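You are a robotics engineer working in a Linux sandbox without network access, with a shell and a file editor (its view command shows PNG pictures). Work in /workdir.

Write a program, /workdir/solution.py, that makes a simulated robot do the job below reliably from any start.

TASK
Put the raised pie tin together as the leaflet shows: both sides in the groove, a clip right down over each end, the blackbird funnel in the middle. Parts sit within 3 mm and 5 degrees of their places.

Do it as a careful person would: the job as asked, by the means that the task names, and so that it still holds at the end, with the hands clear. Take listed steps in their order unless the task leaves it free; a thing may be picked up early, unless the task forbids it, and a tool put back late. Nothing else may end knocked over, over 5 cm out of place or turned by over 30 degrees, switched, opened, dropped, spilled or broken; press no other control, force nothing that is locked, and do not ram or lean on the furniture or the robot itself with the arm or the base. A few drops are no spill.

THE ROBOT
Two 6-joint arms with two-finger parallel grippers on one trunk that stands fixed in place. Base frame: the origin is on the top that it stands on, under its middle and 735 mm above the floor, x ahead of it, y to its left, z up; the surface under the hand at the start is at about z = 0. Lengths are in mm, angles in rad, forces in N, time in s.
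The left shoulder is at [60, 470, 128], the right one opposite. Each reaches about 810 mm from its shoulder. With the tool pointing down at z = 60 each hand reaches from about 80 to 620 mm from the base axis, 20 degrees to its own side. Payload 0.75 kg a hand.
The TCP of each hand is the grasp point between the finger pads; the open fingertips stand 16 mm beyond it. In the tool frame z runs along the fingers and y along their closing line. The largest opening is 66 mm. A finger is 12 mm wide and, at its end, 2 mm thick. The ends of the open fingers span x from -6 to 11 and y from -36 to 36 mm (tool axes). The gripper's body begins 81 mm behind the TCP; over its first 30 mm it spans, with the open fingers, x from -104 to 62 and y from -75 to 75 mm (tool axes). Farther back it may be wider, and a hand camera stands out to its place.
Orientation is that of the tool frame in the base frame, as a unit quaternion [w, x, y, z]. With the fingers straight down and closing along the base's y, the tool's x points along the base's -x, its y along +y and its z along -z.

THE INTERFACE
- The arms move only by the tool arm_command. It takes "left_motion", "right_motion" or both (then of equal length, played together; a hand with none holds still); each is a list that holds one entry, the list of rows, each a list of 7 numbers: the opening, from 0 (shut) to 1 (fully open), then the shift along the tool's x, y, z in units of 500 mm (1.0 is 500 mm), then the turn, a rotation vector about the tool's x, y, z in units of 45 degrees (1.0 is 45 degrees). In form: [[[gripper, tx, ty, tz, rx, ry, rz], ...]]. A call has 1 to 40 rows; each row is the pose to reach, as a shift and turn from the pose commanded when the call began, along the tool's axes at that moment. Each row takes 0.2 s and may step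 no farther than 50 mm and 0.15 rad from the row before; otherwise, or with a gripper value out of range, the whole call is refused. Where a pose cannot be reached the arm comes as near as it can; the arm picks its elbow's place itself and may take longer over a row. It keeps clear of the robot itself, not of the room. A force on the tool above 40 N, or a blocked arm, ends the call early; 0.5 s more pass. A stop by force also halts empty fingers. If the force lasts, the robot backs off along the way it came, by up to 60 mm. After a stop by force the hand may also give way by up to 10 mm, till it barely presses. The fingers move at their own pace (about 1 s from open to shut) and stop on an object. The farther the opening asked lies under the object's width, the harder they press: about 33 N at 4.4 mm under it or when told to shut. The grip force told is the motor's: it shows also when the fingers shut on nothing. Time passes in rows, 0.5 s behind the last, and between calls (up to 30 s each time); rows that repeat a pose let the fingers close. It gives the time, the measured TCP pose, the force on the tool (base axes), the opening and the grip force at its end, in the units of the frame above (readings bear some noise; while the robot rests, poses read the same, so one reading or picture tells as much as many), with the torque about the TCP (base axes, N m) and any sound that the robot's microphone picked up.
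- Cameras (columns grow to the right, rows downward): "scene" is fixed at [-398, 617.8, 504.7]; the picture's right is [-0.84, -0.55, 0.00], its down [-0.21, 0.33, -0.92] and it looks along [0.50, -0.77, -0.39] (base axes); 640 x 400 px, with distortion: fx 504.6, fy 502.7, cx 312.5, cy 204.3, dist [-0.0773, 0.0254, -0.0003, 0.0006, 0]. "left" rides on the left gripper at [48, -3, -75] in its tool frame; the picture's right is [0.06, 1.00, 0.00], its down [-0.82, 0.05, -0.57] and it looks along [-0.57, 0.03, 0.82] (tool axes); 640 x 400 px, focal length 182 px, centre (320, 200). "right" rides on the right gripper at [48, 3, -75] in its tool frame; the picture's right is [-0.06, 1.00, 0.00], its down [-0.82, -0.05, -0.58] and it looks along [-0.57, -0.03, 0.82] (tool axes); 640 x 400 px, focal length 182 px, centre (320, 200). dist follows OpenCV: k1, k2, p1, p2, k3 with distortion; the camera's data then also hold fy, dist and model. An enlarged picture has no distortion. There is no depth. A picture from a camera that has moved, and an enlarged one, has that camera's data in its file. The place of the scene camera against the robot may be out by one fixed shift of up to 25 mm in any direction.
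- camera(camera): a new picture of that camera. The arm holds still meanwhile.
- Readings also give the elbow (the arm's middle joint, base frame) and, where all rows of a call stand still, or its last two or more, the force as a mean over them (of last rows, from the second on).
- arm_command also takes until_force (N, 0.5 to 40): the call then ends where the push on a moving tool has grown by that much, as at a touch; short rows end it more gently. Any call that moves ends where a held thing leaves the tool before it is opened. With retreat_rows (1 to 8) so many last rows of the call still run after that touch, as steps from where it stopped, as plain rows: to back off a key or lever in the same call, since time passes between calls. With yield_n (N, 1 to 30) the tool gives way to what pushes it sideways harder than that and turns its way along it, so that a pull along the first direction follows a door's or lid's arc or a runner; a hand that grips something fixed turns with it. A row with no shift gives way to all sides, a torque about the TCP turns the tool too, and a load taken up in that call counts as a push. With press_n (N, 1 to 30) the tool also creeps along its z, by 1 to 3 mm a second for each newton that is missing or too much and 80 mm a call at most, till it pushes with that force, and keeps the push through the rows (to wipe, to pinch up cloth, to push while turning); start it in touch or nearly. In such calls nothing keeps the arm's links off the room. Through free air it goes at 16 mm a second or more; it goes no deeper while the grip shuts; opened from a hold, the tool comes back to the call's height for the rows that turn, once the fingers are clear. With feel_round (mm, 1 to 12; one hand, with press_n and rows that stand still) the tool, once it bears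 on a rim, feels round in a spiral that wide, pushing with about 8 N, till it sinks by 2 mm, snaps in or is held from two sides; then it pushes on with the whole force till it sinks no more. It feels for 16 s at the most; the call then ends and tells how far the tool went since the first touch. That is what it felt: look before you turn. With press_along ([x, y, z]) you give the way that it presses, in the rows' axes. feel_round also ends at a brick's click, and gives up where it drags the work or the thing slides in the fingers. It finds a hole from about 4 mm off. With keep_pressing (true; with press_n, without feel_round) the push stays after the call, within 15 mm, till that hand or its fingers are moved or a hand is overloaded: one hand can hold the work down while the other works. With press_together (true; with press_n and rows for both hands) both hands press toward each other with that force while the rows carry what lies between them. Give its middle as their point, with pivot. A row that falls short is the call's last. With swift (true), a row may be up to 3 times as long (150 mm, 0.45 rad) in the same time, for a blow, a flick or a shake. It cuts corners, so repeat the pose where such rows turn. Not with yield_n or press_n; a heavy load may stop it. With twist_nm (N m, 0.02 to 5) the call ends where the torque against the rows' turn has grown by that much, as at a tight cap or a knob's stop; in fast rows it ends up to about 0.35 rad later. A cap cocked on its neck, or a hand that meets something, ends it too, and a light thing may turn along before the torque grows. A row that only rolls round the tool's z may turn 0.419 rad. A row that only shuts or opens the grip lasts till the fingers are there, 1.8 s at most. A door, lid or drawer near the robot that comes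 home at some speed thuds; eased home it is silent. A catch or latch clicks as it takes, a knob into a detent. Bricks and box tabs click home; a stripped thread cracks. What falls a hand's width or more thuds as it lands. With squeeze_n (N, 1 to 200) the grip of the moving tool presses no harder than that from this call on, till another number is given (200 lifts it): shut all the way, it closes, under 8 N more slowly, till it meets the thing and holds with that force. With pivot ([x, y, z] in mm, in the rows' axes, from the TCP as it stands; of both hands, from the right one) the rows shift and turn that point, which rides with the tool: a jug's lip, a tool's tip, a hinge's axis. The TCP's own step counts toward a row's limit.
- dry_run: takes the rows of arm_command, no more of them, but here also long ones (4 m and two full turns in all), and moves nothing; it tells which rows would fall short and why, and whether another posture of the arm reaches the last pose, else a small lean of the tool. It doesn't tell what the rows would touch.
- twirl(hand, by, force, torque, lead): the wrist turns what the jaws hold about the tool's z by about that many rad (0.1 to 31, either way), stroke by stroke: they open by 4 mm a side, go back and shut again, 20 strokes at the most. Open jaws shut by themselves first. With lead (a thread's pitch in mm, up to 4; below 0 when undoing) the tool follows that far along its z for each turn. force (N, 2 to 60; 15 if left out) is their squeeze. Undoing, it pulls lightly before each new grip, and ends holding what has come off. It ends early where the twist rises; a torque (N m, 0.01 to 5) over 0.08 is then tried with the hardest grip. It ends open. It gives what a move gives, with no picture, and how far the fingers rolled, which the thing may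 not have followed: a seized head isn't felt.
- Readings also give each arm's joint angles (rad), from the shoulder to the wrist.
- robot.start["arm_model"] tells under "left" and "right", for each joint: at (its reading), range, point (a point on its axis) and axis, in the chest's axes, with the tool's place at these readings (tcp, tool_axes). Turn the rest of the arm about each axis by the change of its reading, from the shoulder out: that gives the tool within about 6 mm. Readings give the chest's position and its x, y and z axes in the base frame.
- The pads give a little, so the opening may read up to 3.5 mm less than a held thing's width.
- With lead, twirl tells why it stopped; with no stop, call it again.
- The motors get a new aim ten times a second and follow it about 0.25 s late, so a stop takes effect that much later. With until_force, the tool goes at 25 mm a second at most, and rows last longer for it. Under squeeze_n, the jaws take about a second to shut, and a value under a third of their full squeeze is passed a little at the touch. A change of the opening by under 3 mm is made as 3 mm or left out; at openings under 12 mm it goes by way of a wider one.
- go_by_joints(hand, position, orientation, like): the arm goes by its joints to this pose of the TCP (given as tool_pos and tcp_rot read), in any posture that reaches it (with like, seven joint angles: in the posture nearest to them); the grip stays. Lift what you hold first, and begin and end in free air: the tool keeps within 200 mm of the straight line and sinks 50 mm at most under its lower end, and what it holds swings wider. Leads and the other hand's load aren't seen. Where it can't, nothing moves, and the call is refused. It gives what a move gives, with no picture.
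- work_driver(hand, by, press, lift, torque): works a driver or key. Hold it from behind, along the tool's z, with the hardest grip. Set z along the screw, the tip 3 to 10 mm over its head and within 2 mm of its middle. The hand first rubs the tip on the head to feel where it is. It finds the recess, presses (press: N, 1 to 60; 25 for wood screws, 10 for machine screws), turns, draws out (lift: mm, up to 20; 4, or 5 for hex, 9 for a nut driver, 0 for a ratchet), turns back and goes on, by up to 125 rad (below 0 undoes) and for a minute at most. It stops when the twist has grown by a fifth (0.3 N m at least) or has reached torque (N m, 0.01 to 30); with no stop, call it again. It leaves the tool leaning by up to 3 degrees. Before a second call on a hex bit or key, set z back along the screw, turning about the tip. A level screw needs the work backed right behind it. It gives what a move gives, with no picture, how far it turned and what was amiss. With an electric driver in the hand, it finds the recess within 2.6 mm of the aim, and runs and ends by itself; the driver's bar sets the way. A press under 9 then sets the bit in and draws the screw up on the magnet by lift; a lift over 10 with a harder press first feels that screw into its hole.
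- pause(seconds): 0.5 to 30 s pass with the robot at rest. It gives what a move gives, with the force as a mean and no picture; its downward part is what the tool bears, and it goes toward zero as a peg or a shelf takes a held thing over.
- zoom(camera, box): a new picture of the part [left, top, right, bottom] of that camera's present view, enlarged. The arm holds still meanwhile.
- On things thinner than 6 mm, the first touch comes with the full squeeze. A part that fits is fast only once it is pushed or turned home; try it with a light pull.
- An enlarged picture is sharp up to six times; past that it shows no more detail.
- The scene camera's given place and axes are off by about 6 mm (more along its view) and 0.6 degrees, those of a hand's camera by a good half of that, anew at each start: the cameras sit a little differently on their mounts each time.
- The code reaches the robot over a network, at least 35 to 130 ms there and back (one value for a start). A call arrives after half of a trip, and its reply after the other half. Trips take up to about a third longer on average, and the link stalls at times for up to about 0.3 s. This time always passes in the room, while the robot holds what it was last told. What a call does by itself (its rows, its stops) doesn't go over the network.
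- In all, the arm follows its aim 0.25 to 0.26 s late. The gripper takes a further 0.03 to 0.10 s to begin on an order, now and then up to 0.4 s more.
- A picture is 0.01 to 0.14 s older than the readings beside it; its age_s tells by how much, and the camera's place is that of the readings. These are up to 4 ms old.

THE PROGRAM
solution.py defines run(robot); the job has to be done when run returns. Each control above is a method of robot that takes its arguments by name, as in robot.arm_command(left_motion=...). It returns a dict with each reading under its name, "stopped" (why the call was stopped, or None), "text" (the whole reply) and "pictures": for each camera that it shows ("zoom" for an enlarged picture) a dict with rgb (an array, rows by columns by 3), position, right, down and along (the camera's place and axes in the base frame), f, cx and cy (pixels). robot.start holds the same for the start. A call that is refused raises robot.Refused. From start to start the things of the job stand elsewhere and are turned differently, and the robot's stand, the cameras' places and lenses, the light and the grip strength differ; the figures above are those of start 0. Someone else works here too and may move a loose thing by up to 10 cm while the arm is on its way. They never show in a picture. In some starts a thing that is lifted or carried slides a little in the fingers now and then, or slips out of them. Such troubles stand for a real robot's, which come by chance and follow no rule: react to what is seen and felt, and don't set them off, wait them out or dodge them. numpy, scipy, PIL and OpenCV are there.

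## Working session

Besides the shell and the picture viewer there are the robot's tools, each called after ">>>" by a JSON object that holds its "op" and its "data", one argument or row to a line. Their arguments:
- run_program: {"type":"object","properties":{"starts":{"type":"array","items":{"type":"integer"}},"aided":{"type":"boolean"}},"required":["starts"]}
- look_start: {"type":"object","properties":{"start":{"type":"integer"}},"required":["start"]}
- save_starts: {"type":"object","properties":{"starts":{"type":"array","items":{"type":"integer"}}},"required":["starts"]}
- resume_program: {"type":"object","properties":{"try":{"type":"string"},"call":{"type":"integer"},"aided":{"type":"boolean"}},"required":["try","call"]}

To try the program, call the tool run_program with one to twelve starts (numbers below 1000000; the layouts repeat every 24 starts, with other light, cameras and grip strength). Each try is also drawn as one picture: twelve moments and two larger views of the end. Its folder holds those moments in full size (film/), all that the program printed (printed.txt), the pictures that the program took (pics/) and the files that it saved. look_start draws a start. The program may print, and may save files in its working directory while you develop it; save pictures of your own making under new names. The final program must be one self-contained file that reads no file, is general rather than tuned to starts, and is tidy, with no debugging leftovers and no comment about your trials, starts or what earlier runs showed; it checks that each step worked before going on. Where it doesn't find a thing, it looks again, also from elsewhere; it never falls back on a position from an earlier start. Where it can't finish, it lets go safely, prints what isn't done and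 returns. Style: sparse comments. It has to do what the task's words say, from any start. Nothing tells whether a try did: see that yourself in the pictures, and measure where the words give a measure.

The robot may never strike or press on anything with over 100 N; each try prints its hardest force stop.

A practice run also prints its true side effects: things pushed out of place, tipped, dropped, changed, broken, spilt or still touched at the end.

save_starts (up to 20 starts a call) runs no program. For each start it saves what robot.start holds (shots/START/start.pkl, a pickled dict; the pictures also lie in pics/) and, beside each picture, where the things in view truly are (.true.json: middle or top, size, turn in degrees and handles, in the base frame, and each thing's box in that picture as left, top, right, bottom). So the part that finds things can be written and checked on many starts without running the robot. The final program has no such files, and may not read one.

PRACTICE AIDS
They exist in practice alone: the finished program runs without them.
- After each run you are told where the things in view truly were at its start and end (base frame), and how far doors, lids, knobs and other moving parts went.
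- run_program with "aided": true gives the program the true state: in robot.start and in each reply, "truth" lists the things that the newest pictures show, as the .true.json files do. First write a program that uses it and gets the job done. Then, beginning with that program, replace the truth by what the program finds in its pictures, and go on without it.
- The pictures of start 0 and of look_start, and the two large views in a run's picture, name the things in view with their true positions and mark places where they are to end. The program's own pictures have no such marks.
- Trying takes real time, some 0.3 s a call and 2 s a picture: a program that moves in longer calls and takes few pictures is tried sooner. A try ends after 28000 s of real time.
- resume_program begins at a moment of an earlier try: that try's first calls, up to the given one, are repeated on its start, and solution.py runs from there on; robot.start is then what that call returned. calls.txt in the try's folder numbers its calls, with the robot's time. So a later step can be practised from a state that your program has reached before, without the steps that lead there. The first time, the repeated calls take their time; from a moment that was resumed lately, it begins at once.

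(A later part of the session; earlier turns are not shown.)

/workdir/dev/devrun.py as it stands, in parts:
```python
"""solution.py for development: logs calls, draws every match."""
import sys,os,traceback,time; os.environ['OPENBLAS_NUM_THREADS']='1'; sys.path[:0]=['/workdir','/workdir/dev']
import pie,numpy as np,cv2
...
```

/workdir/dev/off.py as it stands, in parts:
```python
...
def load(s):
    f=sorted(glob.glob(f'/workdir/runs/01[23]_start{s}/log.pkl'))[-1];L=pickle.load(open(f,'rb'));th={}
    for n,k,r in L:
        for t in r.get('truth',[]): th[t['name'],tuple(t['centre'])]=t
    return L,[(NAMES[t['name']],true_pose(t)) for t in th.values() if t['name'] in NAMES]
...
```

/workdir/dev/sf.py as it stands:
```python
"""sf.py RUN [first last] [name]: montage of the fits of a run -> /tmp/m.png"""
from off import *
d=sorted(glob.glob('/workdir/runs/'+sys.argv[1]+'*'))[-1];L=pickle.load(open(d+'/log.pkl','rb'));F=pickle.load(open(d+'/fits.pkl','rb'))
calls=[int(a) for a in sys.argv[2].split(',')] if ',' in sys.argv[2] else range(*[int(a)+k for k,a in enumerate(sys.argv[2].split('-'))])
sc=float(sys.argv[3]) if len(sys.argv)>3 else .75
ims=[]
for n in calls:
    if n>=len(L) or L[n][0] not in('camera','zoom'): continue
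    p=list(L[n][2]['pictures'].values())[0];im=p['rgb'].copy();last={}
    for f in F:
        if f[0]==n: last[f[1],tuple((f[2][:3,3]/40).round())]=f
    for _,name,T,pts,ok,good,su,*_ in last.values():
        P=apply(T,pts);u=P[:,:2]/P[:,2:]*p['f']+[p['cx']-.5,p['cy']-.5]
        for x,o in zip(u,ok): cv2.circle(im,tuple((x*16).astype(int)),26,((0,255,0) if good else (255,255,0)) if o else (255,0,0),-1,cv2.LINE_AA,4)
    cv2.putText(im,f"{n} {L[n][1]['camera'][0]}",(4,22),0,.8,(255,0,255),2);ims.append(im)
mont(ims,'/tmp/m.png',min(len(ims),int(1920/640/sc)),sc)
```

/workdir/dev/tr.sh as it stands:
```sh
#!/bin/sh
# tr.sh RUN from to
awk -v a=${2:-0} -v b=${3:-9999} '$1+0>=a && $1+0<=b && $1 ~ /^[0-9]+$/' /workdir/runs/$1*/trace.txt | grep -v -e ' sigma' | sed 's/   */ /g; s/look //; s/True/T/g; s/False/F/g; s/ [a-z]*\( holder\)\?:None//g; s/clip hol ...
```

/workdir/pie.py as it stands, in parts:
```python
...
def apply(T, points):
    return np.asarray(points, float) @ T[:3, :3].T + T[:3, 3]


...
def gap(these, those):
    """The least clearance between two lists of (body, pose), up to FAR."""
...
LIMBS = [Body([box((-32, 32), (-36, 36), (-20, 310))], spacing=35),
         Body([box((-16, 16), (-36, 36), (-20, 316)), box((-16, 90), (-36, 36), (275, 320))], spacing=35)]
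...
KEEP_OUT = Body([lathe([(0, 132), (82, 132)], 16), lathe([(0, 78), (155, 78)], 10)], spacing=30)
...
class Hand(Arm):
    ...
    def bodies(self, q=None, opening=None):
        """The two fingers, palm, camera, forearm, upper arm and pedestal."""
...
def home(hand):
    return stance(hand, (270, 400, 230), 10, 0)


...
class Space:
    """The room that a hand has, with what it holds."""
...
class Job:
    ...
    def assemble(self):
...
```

View /workdir/runs/019_start20/film.png

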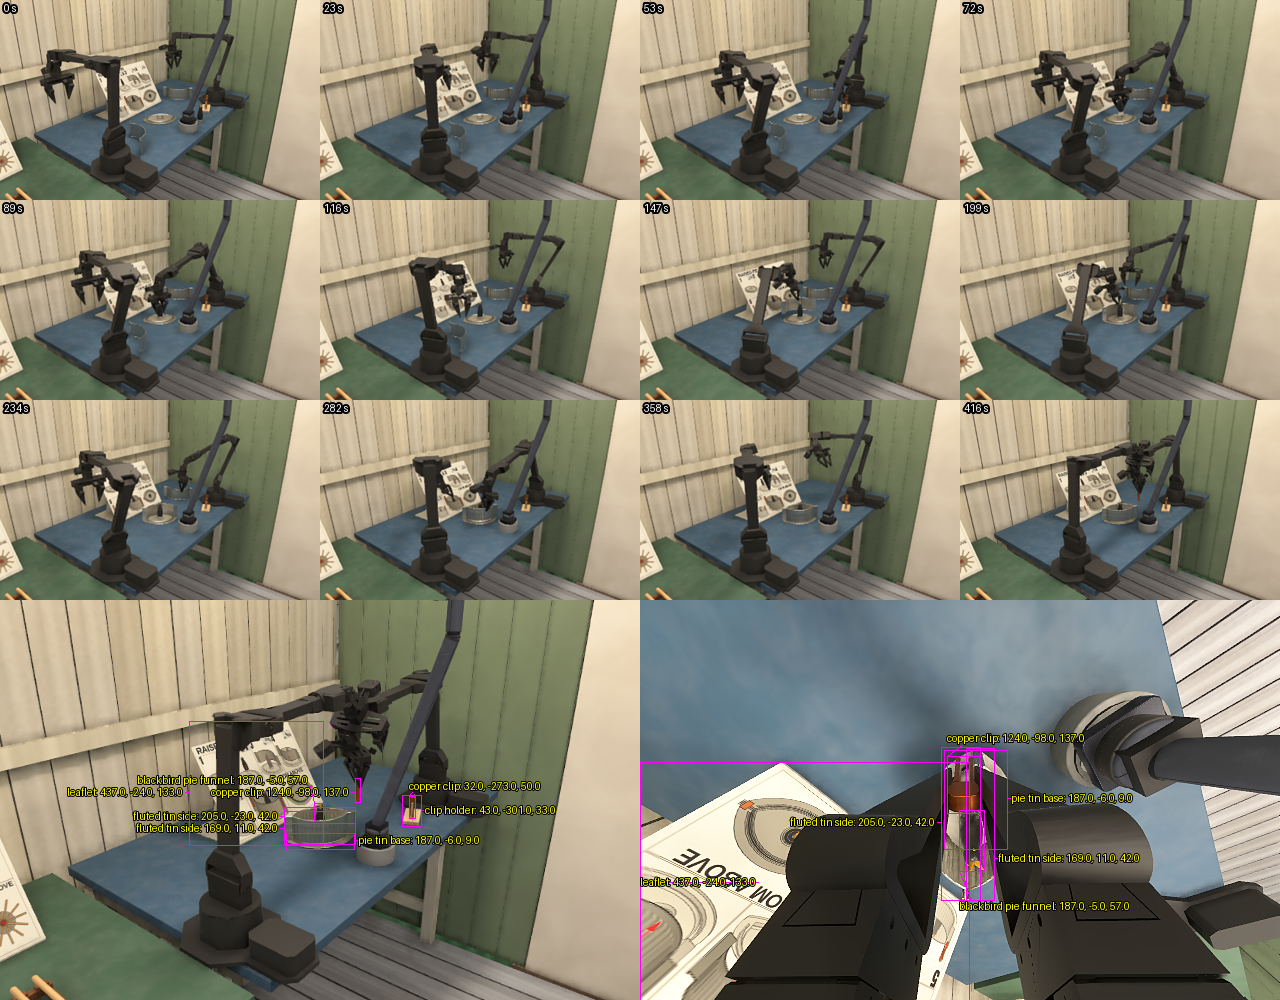

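```bash
cd /workdir/dev && cat st.py; cat > d20.py <<'E'
import pickle,sys,re
sys.path[:0]=['/workdir']
from pie import *
np.set_printoptions(precision=1,suppress=True,linewidth=170)
run=sys.argv[1]
L=pickle.load(open(f'/workdir/runs/{run}/log.pkl','rb'))
for n,(name,kw,rep) in enumerate(L):
    if isinstance(rep,dict) and (rep.get('stopped') or 'out of reach' in rep.get('text','')):
        t=rep['text'];ls=[l for l in t.splitlines() if 'reach' in l or 'topped' in l or 'arm' in l.split(':')[0]]
        print(n,name,list(kw),rep.get('stopped'),[l[:260] for l in ls][:2], rep['left_tool_pos'],rep['right_tool_pos'])
E
python d20.py 019_start20 | cut -c1-700| head -3; python d20.py 019_start12 | cut -c1-700; sh tr.sh 019_start12 130 185 | grep -v -e ' down' -e settle | cut -c1-130
```

```text
"""st.py RUN calls hand: state at calls"""
import sys,glob,pickle;sys.path[:0]=['/workdir']
import numpy as np
np.set_printoptions(precision=1,suppress=True,linewidth=200)
L=pickle.load(open(sorted(glob.glob('/workdir/runs/'+sys.argv[1]+'*'))[0]+'/log.pkl','rb'));h=sys.argv[3]
a,b=map(int,sys.argv[2].split('-'))
for n in range(a,b+1):
    f,k,r=L[n]
    if h+'_tool_pos' in r and (f not in('arm_command','camera','zoom') or h+'_motion' in k):
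        ex=[l[:230] for l in r['text'].split('\n') if not l.startswith(('left_','right_','chest','time','stops so')) and 'allow a turn' not in l]
        print(n,f[:5],len(k.get(h+'_motion',[[]])[0]),r[h+'_tool_pos'],r[h+'_grip_width'],np.degrees(r[h+'_joint angles'])[[0,1,3,4,5,6]].round(),r[h+'_elbow'],r[h+'_contact_force'],*ex)
178 arm_command ['right_motion'] None ['right hand out of reach, approached as far as the arm can: row 23 (row 23: the arm would meet the other arm; short by 11.0 mm and 0.035 rad)'] [59.4, -46.7, 294.0] [124.0, -101.6, 158.9]
182 arm_command ['right_motion'] None ['right hand out of reach, approached as far as the arm can: row 3 (row 3: the arm would meet the other arm; short by 11.0 mm and 0.035 rad)'] [59.2, -46.5, 294.5] [126.2, -98.6, 162.7]
185 arm_command ['right_motion'] None ['right hand out of reach, approached as far as the arm can: row 2 (row 2: the arm would meet the other arm; short by 5.0 mm and 0.017 rad)'] [59.2, -46.3, 294.9] [127.6, -96.8, 161.7]
154 arm_command ['right_motion'] stopped in row 18 (right hand): the force on the tool passed its limit at 42 N (the readings are from after the stop) (hand on the other arm); the commanded pose is now the measured one ['stopped in row 18 (right hand): the force on the tool passed its limit at 42 N (the readings are from after the stop) (hand on the other arm); the commanded pose is now the measured one'] [170.1, -10.8, 212.0] [165.4, -87.2, 158.5]
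134 pressed 0.1 [ 0.5 -0.9 0.2 -0.2 -0.3 -0.3]
139 left 290 base:T side:T side:T si38/63s1 si38/64s1 si41/42s2
139 result [-0.3 -0.3 -0. 0. 0.1 -1. ]
139 clip right [ 0. 0. 61.] 0
142 reviewed cl42/77s1 cl32/78s1 si52/56s1 cl79/81s3 cl59/72s2
143 right 1037 holder:T clip:T cl43/43s4 cl48/72s1 cl69/70s1
145 left 1086 holder:T clip:T cl29/31s2 cl56/63s4
149 right 660 clip:T cl74/77s2
151 gripped 12.6 [ 0.2 -0.2 -0.1 -0. 0. -0. ]
153 right 621 clip:T cl78/83s1
153 lifted 12.6 [-0.7 0. -0.9 -0.2 -0.1 0.9]
155 TROUBLE the right hand stopped: stopped in row 18 (right hand): the force on the tool passed its limit at 42 N (the readings a
158 right 615 base:T clip:T si10/21s1 cl78/81s0
160 left 1084 side:T side:T clip:T si14/16s1 si34/34s1 cl9/58s1 cl56/63s2
162 left 1086 side:T clip:T si21/23s2 si11/16s2 si14/16s1 cl97/108s3
162 staged 12.6 [-7.5 -0.6 -7. 0.9 -2. -1. ]
164 right 584 base:T clip:F cl14/64s1 cl31/68s1
166 left 1084 side:T side:T clip:T si30/31s3 si14/21s1 si7/20s3 cl16/107s2 cl89/98s2
168 left 1086 side:T clip:T si10/25s3 si22/27s1 si20/29s1 si25/30s0 cl49/56s2
```

View /workdir/runs/019_start12/film.png

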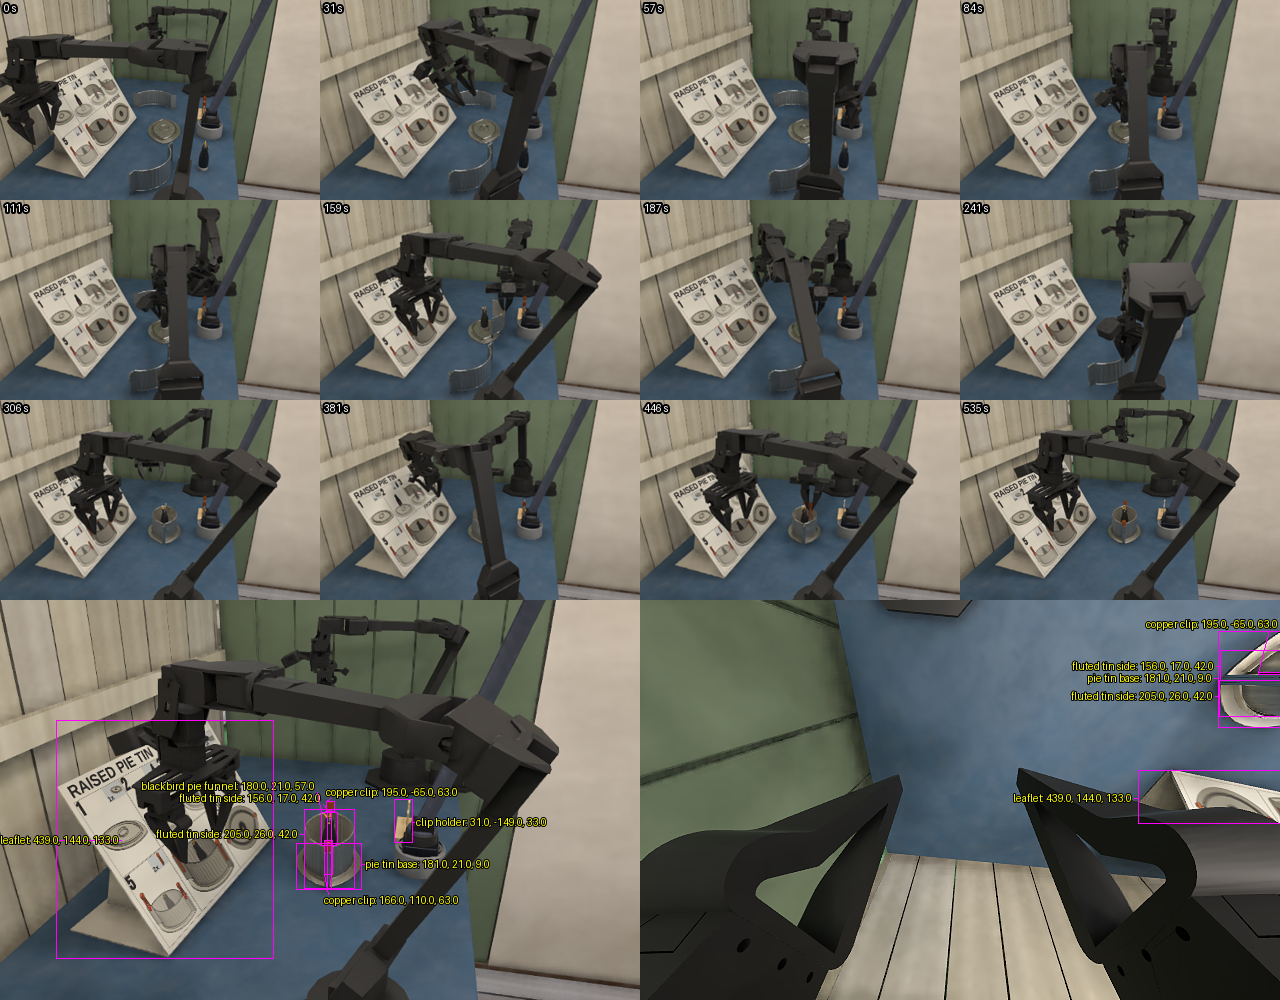

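```bash
cd /workdir/dev && cat ../runs/019_start13/printed.txt | cut -c1-600 | tail -12; python st.py 019_start17 207-209 left | cut -c1-200; python st.py 019_start15 217-224 right | cut -c1-200; python - <<'E'
import pickle
L=pickle.load(open('/workdir/runs/019_start13/log.pkl','rb'))
t=[r['truth'] for f,k,r in L if r.get('truth')][-1]
print(t[0]);print(L[0][2]['arm_model']['left'] if 'arm_model' in L[0][2] else L[0][2].keys())
E
ls ../runs/019_start13/film | head -30; sh tr.sh 019_start18 0 999 | grep -B4 TROUBLE | cut -c1-130 | tail -24
```

```text
208 arm_c 5 [153.2, -169.5, 77.4] 31.8 [83. 51. 40. -6. 67. 18.] [91.9, 200.9, 268.9] [0.1, -2.4, 2.1]
209 arm_c 4 [153.1, -169.4, 77.2] 12.4 [83. 51. 40. -5. 67. 17.] [91.9, 200.9, 268.9] [-1.5, 4.1, 2.3]
217 arm_c 40 [109.1, 48.3, 158.5] 12.9 [ 83.  24.  71.   3.  72. -23.] [80.0, -295.0, 378.1] [0.1, -8.1, -2.4]
218 arm_c 16 [189.6, 91.3, 162.2] 12.9 [77. 36. 49.  0. 80. -8.] [111.2, -249.0, 333.9] [1.6, 12.7, 2.0]
{'name': 'pie tin base', 'centre': [190.0, -70.0, 9.0], 'size': [201.0, 133.0, 17.0], 'yaw': -77.0, 'tilt': 0, 'foot_top_z': [0.0, 17.0]}
{'at': [1.13097, 0.87109, 0.0, 0.25307, 0.00122, 2.04413, 1.12102], 'range': [[-3.05433, 3.05433], [-1.81514, 1.22173], [0.0, 0.0], [0.03491, 3.10669], [-3.05433, 3.05433], [-1.8326, 2.19911], [-3.05433, 3.05433]], 'point': [[60.0, 470.0, -48.0], [60.0, 470.0, 0.0], [60.0, 470.0, 0.0], [174.1, 227.6, 147.7], [250.9, 64.4, 234.1], [289.3, -17.2, 277.3], [288.0, -14.7, 172.6]], 'axis': [[0.0, 0.0, -1.0], [0.9048, 0.4258, 0.0], [0.0, 0.0, 0.0], [0.9048, 0.4258, 0.0], [-0.384, 0.816, -0.432], [0.905, 0.4253, -0.0012], [0.0124, -0.0236, 0.9996]], 'slides': [False, False, False, False, False, False, False], 'tcp': [286.9, -12.4, 77.6], 'tool_axes': [[-0.9999, 0.0096, 0.0118], [0.0098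, 0.9997, 0.0235], [-0.0116, 0.0236, -0.9997]]}
00_0s.png
01_30s.png
02_58s.png
03_89s.png
04_112s.png
05_135s.png
06_186s.png
07_228s.png
08_298s.png
09_378s.png
10_444s.png
11_542s.png
237 down [0.2 0.1 0.9] [ 1.9 7.6 11. ]
240 pressed 0.8 [ 3.6 0.7 -0.6 1. -2.6 -0.6]
245 right 772 side:T clip:T si14/14s1 cl45/45s1
247 left 835 side:T side:T clip:T si48/59s1 si31/36s3 cl56/57s2
247 TROUBLE the left hand stopped: no way there
```

```bash
cd /workdir/dev && cat replay.py; sed -n 1,25p d4.py; cat wrap.py; python st.py 019_start18 241-247 left | cut -c1-150;python st.py 019_start18 241-247 right | cut -c1-150
```

```text
"""replay.py RUN: runs the current code on a run's logged replies (until the calls differ in kind)"""
import sys,os,glob,pickle;sys.path[:0]=['/workdir/dev']
import devrun
d=sorted(glob.glob('/workdir/runs/'+sys.argv[1]+'*'))[-1];L=pickle.load(open(d+'/log.pkl','rb'))
class R:
    Refused=KeyError
    def __init__(s): s.start=L[0][2];s.k=0
    def __getattr__(s,n):
        def f(**k):
            s.k+=1;assert L[s.k][0]==n,(s.k,n);return L[s.k][2]
        return f
o='/workdir/runs/r'+os.path.basename(d);os.makedirs(o,exist_ok=True);os.chdir(o);devrun.run(R())
from off import *
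from d2 import err
class Replay:
    def __init__(s,L): s.start=L[0][2]
    def camera(s,camera): return s.r
def scene(s):
    L,th=load(s);R=Replay(L);S=Scene(R);P=[]
    for n,k,r in L[1:]:
        if n=='camera':
            R.r=r;h=S.hands[k['camera']=='right'];h.renew();P.append(S.shoot(h));P[-1].rgb=r['pictures'][h.name]['rgb']
        else:
            for h in S.hands: h.read(r)
    return S,P,th
if __name__=='__main__':
  for s in map(int,sys.argv[1:]):
    t0=time.time();S,P,th=scene(s);o=f'{s} tips{len(S.graph.sightings)}'
    for t in S.things[:6]:
        n=len(S.graph.sightings);ok=S.locate(t,P);o+=f' | {t.name[:4]}'+(f' n{len(S.graph.sightings)-n}' if ok else ' NO')
        if ok: o+=' (%.0f,%.1f)'%err(t.body,t.pose(),th)
    print(o,round(time.time()-t0,1),flush=True)
import pickle,sys,time
class Log:
    def __init__(s,r): s._r=r;s.start=r.start;s.Refused=r.Refused;s.log=[('start',{},dict(r.start))];s.n=0;s.t={}
    def __getattr__(s,name):
        f=getattr(s._r,name)
        def g(**k):
            t=time.time();r=f(**k);s.n+=1;s.t[name]=s.t.get(name,[])+[time.time()-t];s.log.append((name,k,dict(r)));return r
        return g
    def save(s): pickle.dump(s.log,open('log.pkl','wb'))
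246 arm_c 18 [118.4, 133.0, 175.8] 65.3 [102. -13. 125. -47.  61.  86.] [61.9, 478.0, 434.1] [-0.1, 4.2, -1.7]
241 arm_c 4 [202.9, 83.1, 86.0] 28.2 [75. 33. 72.  0. 55. -8.] [113.1, -264.9, 349.2] [0.8, 2.6, -0.8]
242 arm_c 5 [202.5, 81.5, 89.1] 28.2 [75. 32. 72.  0. 56. -8.] [113.0, -266.0, 350.0] [0.6, 2.0, -2.9]
243 arm_c 11 [199.9, 63.8, 146.1] 28.2 [75. 26. 71.  1. 63. -8.] [107.9, -290.1, 369.8] [-0.9, 1.2, -3.6]
244 arm_c 4 [200.8, 64.1, 147.9] 65.9 [75. 26. 70.  0. 63. -8.] [107.9, -289.9, 371.0] [1.3, 2.0, -1.2]
```

View /workdir/runs/019_start18/film.png

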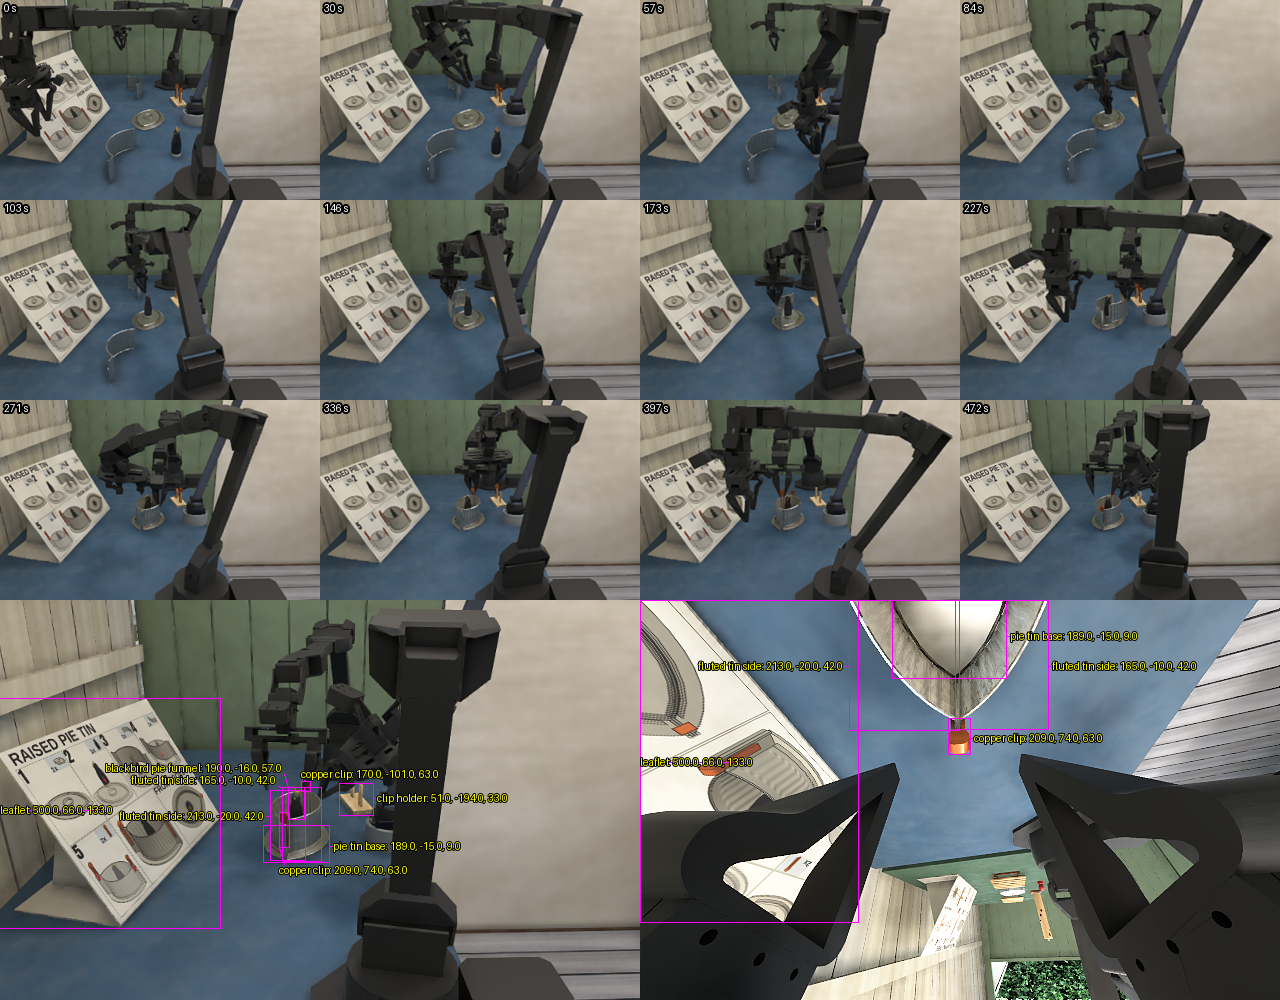

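```bash
cd /workdir/dev && cat > d21.py <<'E'
import sys,os,glob,pickle;sys.path[:0]=['/workdir/dev','/workdir']
os.environ['OPENBLAS_NUM_THREADS']='1'
import pie
from pie import *
np.set_printoptions(precision=1,suppress=True,linewidth=170)
d=sorted(glob.glob('/workdir/runs/'+sys.argv[1]+'*'))[-1];L=pickle.load(open(d+'/log.pkl','rb'))
class R:
    Refused=KeyError
    def __init__(s): s.start=L[0][2];s.k=0
    def __getattr__(s,n):
        def f(**k):
            s.k+=1;assert L[s.k][0]==n,(s.k,n);return L[s.k][2]
        return f
r=R();J=Job(r)
try: J.assemble()
except Exception as e: print(repr(e),r.k)
S=J.scene;S.robot=None
for h in S.hands: h.robot=None
h=S.hands[0];sp=Space(S,h)
def parts(q):
    p=h.bodies(q);pts=np.vstack([apply(T,b.corners) for b,T in p[:6]])
    return np.array([pts[:-len(LIMBS[1].corners),2].min()-107,(pts-S.room[0]).min(),(S.room[1]-pts).min(),gap(p[:6],sp.solids),gap(p[:4],[p[5],(KEEP_OUT,p[6][1])])+4,gap(p[:6],sp.other)-20])
print(S.room)
for s in np.linspace(0,1,8): q=h.q+s*(home(h)-h.q);print(np.degrees(q),parts(q))
E
python d21.py 019_start18
```

```text
the second clip: the left hand stopped: no way there
Trouble('the left hand stopped: no way there') 247
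[[-200. -700.    0.]
 [ 590.  604. 1000.]]
[-102.2  -12.8  124.8   47.5   60.7  -85.9] [ 50. 105.  42.  50.  54.  26.]
[-90.3 -14.7 123.4  40.7  65.  -74.9] [ 51.1 104.6  37.2  50.   54.   -7.6]
[-78.3 -16.6 122.   33.9  69.4 -63.8] [ 53.3 104.3  22.1  50.   54.   -6.9]
[-66.3 -18.5 120.6  27.2  73.8 -52.7] [ 57.5 104.   12.6  50.   54.   17.9]
[-54.3 -20.4 119.2  20.4  78.1 -41.6] [ 64.6 103.7  10.   50.   54.   30. ]
[-42.4 -22.4 117.8  13.6  82.5 -30.6] [ 75.  103.4  15.4  50.   54.   30. ]
[-30.4 -24.3 116.4   6.8  86.8 -19.5] [ 89.  103.2  29.   50.   54.   30. ]
[-18.4 -26.2 115.    0.   91.2  -8.4] [106.1 101.   50.6  50.   54.   30. ]
```

```bash
cd /workdir/dev && cat > ev.py <<'E'
"""ev.py RUN: true offsets of the parts from their places, from the last truth that shows each with the base"""
import sys,glob,pickle,numpy as np
def offsets(tr):
    b=[e for e in tr if 'base' in e['name']]
    if not b: return {}
    b=b[0];a=np.radians(b['yaw']);R=np.array([[np.cos(a),np.sin(a)],[-np.sin(a),np.cos(a)]]);o={}
    for e in tr:
        p=R@(np.array(e['centre'][:2])-b['centre'][:2]);z=e['centre'][2];y=(e['yaw']-b['yaw']+90)%180-90
        if 'funnel' in e['name']: k,n='F',(0,0,57)
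        elif 'side' in e['name']: k,n='S'+'+-'[int(p[1]<0)],(0,24.5*np.sign(p[1]),41.6)
        elif 'copper' in e['name']: k,n='C'+'+-'[int(p[0]<0)],(90*np.sign(p[0]),0,63)
        else: continue
        d=np.r_[p,z]-n
        if np.linalg.norm(d)<12: o[k]=(d,y,e['tilt'])
    return o
def show(o): return ' '.join(f"{k}({v[0][0]:.1f},{v[0][1]:.1f},{v[0][2]:.0f}|{v[1]:.0f},{v[2]:.0f})" for k,v in sorted(o.items()))
if __name__=='__main__':
  for pre in sys.argv[1:]:
    for d in sorted(glob.glob(f'/workdir/runs/{pre}*')):
        L=pickle.load(open(d+'/log.pkl','rb'));o={}
        for f,k,r in L:
            if r.get('truth'): o.update(offsets(r['truth']))
        print(d.split('start')[-1].rjust(3),show(o))
E
python ev.py 017 019; sh tr.sh 019_start13 150 200 | grep -e down -e pressed -e result -e staged| cut -c1-100 | head -40
```

```text
  0 C+(2.0,1.2,0|1,0) C-(1.6,0.8,0|2,0) F(0.0,0.0,0|0,0) S+(-0.3,0.3,0|0,0) S-(1.0,0.4,0|0,0)
  1 C+(0.2,-0.6,0|-1,0) C-(-0.2,0.6,0|0,0) F(0.0,0.0,0|-3,0) S+(0.3,0.2,0|0,0) S-(-0.3,-0.2,0|0,0)
  3 C+(-3.0,1.0,0|1,0) F(-1.0,-0.0,0|0,0) S+(0.1,0.5,0|0,0) S-(-1.2,0.4,0|0,0)
  4 C+(-0.4,-1.3,0|-3,0) C-(-1.8,1.6,0|0,0) F(0.6,0.8,0|0,0) S+(1.0,0.2,0|-1,0) S-(-1.0,-0.2,0|-1,0)
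  5 C+(-0.4,-0.7,0|1,0) C-(-0.9,-0.5,0|1,0) F(1.4,-0.4,0|-90,0) S+(-0.1,-0.3,0|1,0) S-(0.6,-0.6,0|1,0)
  6 C+(1.6,1.1,0|0,0) C-(0.6,-0.5,0|0,0) F(1.0,-0.2,0|-1,0) S+(0.2,-0.2,0|0,0) S-(0.8,-0.0,0|0,0)
 10 C+(0.8,0.6,0|0,0) C-(-1.1,0.4,0|1,0) F(-1.0,-0.3,0|-2,0) S+(-0.3,0.5,0|0,0) S-(0.3,-0.5,0|0,0)
 11 C+(0.7,0.3,0|-1,0) C-(-0.4,1.9,0|0,1) F(0.6,0.8,0|1,0) S+(0.1,0.7,0|0,0) S-(-0.4,0.6,0|-1,0)
 12 C+(-2.9,0.4,0|-4,0) C-(-0.3,-0.9,0|2,0) F(-0.2,-1.0,0|3,0) S+(-1.2,-0.0,0|0,0) S-(0.0,-0.8,0|0,0)
 13 C+(0.2,3.8,0|4,0) C-(-0.2,-3.8,0|3,0) F(1.0,-0.2,0|-2,0) S+(-2.4,0.7,0|2,0) S-(2.6,0.3,0|2,0)
 14 F(0.0,0.0,0|0,0) S-(-1.7,-0.2,0|-1,0)
 15 C-(1.7,-0.7,0|-2,0) F(0.1,-1.0,0|6,0) S+(0.8,0.7,0|0,0) S-(0.2,-0.6,0|0,0)
 17 C-(0.9,-0.1,0|2,0) F(1.0,0.0,0|1,0) S+(0.1,0.5,0|0,0) S-(0.8,0.5,0|0,0)
 18 C+(-1.9,-0.7,0|0,0) C-(-1.2,1.1,0|1,0) F(0.8,1.2,0|-4,0) S+(-0.1,0.0,0|0,0) S-(0.1,-0.0,0|0,0)
 20 F(0.8,0.7,0|-4,0) S+(1.0,0.2,0|-1,0) S-(-1.0,-0.2,0|-1,0)
 23 C+(-0.5,1.2,0|4,0) C-(1.0,0.1,0|2,0) F(-0.4,0.9,0|2,0) S+(-0.2,1.1,0|1,0) S-(0.8,0.2,0|1,0)
  7 C+(-0.2,-0.9,0|1,0) C-(-0.0,1.9,0|-1,0) F(0.0,0.0,0|-1,0) S+(0.3,0.0,0|-1,0) S-(-1.3,-0.2,0|-1,0)
  8 C+(-1.3,1.7,0|1,0) C-(-1.5,-0.4,0|1,0) F(-1.0,0.1,0|-1,0) S+(-1.4,0.8,0|1,0) S-(0.5,0.3,0|1,0)
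153 result [-1.3 -0.3 -0. -0. -0.1 1.8]
170 staged 13.1 [ 0.5 -0. -0.7 0. -0.1 0.1]
177 down [ 0. -0.3 50.9] [-0.1 -1. 1.4]
178 down [ 0.1 0.4 50.4] [ 0.1 -0.8 1.3]
179 down [-0.1 0.3 47. ] [0.1 1.5 1.9]
180 down [-0.4 -0.2 45.1] [0. 3.9 1.7]
181 down [-0.3 -0.5 42.4] [ 0.5 -1.3 1. ]
182 down [-0.4 -0.2 38.3] [1.5 4. 1.4]
183 down [-0.6 0.4 35.9] [1.4 1.9 1.5]
184 down [-0.6 0. 30.6] [0.6 1.6 2.9]
185 down [-0.7 0.5 25.3] [0.7 2.1 2.8]
186 down [-0.6 0.1 20.5] [0.3 1.9 2.4]
187 down [-0.7 -0.2 15.4] [0.9 2.4 2.4]
188 down [-0.8 0.1 10.4] [0.7 1. 2.6]
189 down [-0.8 0.8 5.2] [-0.5 1.9 3.1]
190 down [-0.8 0. 0.9] [0.4 3.8 5.9]
191 down [-0.8 0.2 0.8] [0.1 2.5 5.8]
192 down [-0.6 0.2 0.2] [0.5 3.1 7.9]
193 down [-0.5 0.3 0.1] [0.6 3.5 8.2]
195 pressed 0.1 [ 0.3 4.4 -0.2 0.2 -0.4 2.4]
```

```bash
cd /workdir/dev && awk '/^ *66 /,/^ *154 /' ../runs/019_start13/trace.txt | grep -v -e sigma | sed 's/   */ /g; s/look //; s/True/T/g; s/False/F/g; s/ [a-z]*\( holder\)\?:None//g' | cut -c1-140 | head -90
```

```text
 66 gripped 2.8 [ 0.7 -0.3 -0.6 -0. 0. -0. ]
 68 right 182 side:T si12/18s2 si11/17s1
 err side[-1.8 -4.5 -1.4 -2.5]t0
 68 lifted 2.8 [ 2. -0.2 -0.5 0. -0.1 -2. ]
 70 right 182 base:T si8/17s1 si8/16s0
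 err side[ 1. -4.1 0.5 -3.1]t0 base[ 0.4 -1.2 -0.5 -0.7]t0
 72 left 514 base:T si61/114s4 si67/115s1
 err side[ 2. -4. -0.5 -3.1]t0 base[ 0.5 -1.2 -0.5 -0.6]t0
 74 left 440 base:T side:T si98/140s4 si103/140s1
 err side[ 2.4 -2.8 -2. -1.6]t0 base[ 0.5 -1.2 -0.5 -0.6]t0
 77 left 610 base:T side:T si19/85s2 si58/84s1
 err side[ 0.5 -4.7 0.4 -0.4]t0 base[ 0.5 -1.1 -0.5 -0.6]t0
 80 left 692 base:T side:T si30/130s2 si76/131s1
 err side[ 3.5 -3.1 -1.9 -0.6]t0 base[ 0.5 -1.2 -0.5 -0.6]t0
 83 left 874 base:T side:T si49/87s3 si63/86s1
 err side[ 0.4 -2.4 -0.2 -0.3]t0 base[ 0.6 -1.3 -0.5 -0.6]t0
 83 staged 2.8 [-2.6 0.5 -1.2 1.7 -1.4 -0.2]
 86 right 182 base:T si2/16s0 si9/17s2
 err side[-2.1 -2.6 2.9 -0.9]t0 base[ 0.4 -1.3 -0.5 -0.6]t0
 88 left 564 base:T side:T si15/80s2 si39/54s2
 err side[-0.6 -5.4 -3. -1.9]t0 base[ 0.4 -1.3 -0.5 -0.6]t0
 90 left 553 side:T ba64/80s3 si41/72s3 si46/69s1
 err side[ 2.4 -3.9 -1.4 -2.5]t0 base[ 0.5 -1.2 -0.5 -0.6]t0
 93 settle 3 [[0.2, -0.2, -0.0], [0.1, -0.4, -0.1], [-0.2, -0.3, -0.2]]
 94 down [-0.7 -1.4 6.3] [ 0. -1.7 0.2]
 95 down [-0.5 -0.8 5. ] [-0.6 -2.2 0.4]
 96 down [-0. 0.1 3.7] [-0.7 0. 0.7]
 97 down [0.2 0.6 2.3] [1.6 0.4 2.6]
 98 down [0.1 0.9 0.7] [1.5 0.4 1.3]
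 99 down [ 0.3 1.2 -0.4] [2.2 1.5 6.5]
101 pressed -0.4 [-0.7 1.4 -0.7 0.3 -0. 0.2]
106 right 277 base:T side:T si57/66s4
 err side[-0.5 -1.8 -0.4 -0.5]t0 base[-0. -0.8 -0.5 -0.3]t0
106 result [-1.5 0.2 0.1 -0. 0.1 2.8]
106 side left [ 0. 48. 72.] -8
109 reviewed si73/73s1
110 left 279 side:T si73/74s1
 err side[ 4.3 -0.9 -0.5 -0.6]t0
114 left 182 side:T si37/40s1
 err side[ 4.4 -0.8 -0.5 -0.5]t0
116 settle 2 [[-0.2, -0.1, -0.3]]
117 gripped 2.8 [-0.2 0.2 -0.4 0. 0. -0. ]
119 left 182 si11/14s2 si11/15s1
 err side[ 4.7 0.3 -0.2 -4.3]t0
119 lifted 2.8 [0. 0. 0. 0. 0. 0.]
122 left 182 side:T si7/14s3 si8/19s3 si29/30s3
 err side[ 1.1 -0.2 1.2 -4.5]t1 base[ 0.4 0. -0.5 -0.3]t0
124 right 318 base:T side:T side:T si62/116s3 si88/112s2 si71/86s1
 err side[-3.7 2.4 -2. -1.6]t1 base[ 0.4 -0.2 -0.5 -0.2]t0
126 right 422 base:T side:T side:T si65/116s3 si63/117s1 si78/87s1
 err side[-3.7 2.1 -1.5 -1.3]t1 base[ 0.3 -0.8 -0.5 -0.3]t0
126 staged 2.8 [ 0.9 -2.8 2.5 -0.1 0.7 -3.3]
129 left 182 base:T side:T si3/14s3 si2/14s1 si20/24s1
 err side[-2.2 0.8 -1.6 -1.7]t1 base[ 0.4 -1. -0.5 -0.4]t0
131 right 486 base:T side:T side:T si41/75s3 si44/76s1 si57/71s2
 err side[-2.3 -0.1 -0.2 -1.8]t0 base[ 0.2 -1.2 -0.5 -0.5]t0
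138 settle 7 [[0.1, -0.9, 0.4], [0.2, -0.8, 0.0], [0.4, -0.8, -0.2]]
139 down [-0.1 1. 8. ] [-3.1 9.1 -1.6]
140 down [-0. -0. 6.9] [-2.6 10.9 -0.5]
141 down [ 0.3 -0.6 5.1] [-1.9 9.8 -1.7]
142 down [ 0.4 -1.4 5.1] [-1.7 4.3 1.6]
143 down [ 0.5 -2.8 4.6] [-0.8 -3.2 4.5]
144 down [ 0.6 -1.8 -0.6] [-0.1 -7.8 5.3]
146 pressed -0.6 [-2.5 -0.2 -0.5 -0.2 0.4 -0.2]
151 left 287 base:T side:F side:T si28/63s2 si31/64s1 si52/56s1
 err side[-0.9 2. -0.5 -3.5]t0 base[-0.9 -1.2 -0.5 -1.5]t0
153 right 437 base:T side:T side:T si78/94s3 si67/88s2 si67/79s2
 err side[ 0.1 -0.3 -0.5 -1.3]t0 base[-0.6 -1.2 -0.5 -1.2]t0
153 result [-1.3 -0.3 -0. -0. -0.1 1.8]
153 clip right [ 0. 0. 61.] 0
156 reviewed si27/30s2 fu44/65s1 fu52/63s1 cl59/71s2 cl13/31s1 cl34/34s1
157 right 1066 clip holder:T clip:T cl31/31s4 cl64/69s3
 err clip[-2.1 -0.3 -0.3 -1.4]t0 clip holder[-2.7 -0.5 0. -0.3]t0
161 right 676 clip:T cl75/75s3
 err clip[-2.4 -0.1 -0.5 -1.8]t0
162 settle 1 [[0.0, 0.5, -0.2]]
163 gripped 13.1 [ 0.5 0. -0.3 0. -0. 0. ]
165 right 631 clip:T cl77/79s1
 err clip[-2.2 -0.3 0.2 -1.6]t1
165 lifted 13.1 [-0.3 -0.1 -0.2 -0.6 -0.6 0.9]
168 right 637 clip:T si11/18s1 si11/14s2 cl77/79s0
 err clip[ 0.8 -1.6 1. -2.1]t1 base[-0.7 -1.2 -0.5 -1.1]t0
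170 left 1066 side:T side:T clip:T si22/47s2 si23/48s0 si46/69s3 si55/69s0 cl63/64s2
 err clip[ 0.1 -3. -0.3 -2.1]t1 base[-0.7 -1.1 -0.5 -1.1]t0
170 staged 13.1 [ 0.5 -0. -0.7 0. -0.1 0.1]
172 right 631 clip:T si7/17s1 si11/15s2 si8/18s3 cl73/79s0
 err clip[-0.1 -1.6 1.1 -1.7]t0 base[-0.7 -1.1 -0.5 -1.1]t0
174 left 781 side:T side:T clip:T si29/46s1 si35/45s1 si23/27s3 cl51/58s3
 err clip[ 1. -1.3 1.3 -1.4]t1 base[-0.7 -1. -0.5 -1.1]t0
176 settle 2 [[0.0, -0.4, -0.1]]
```

```bash
cd /workdir/dev && python sf.py 019_start13 72,74,77,80,83,88,90,124,126,131 1
```

```text
(no output)
```

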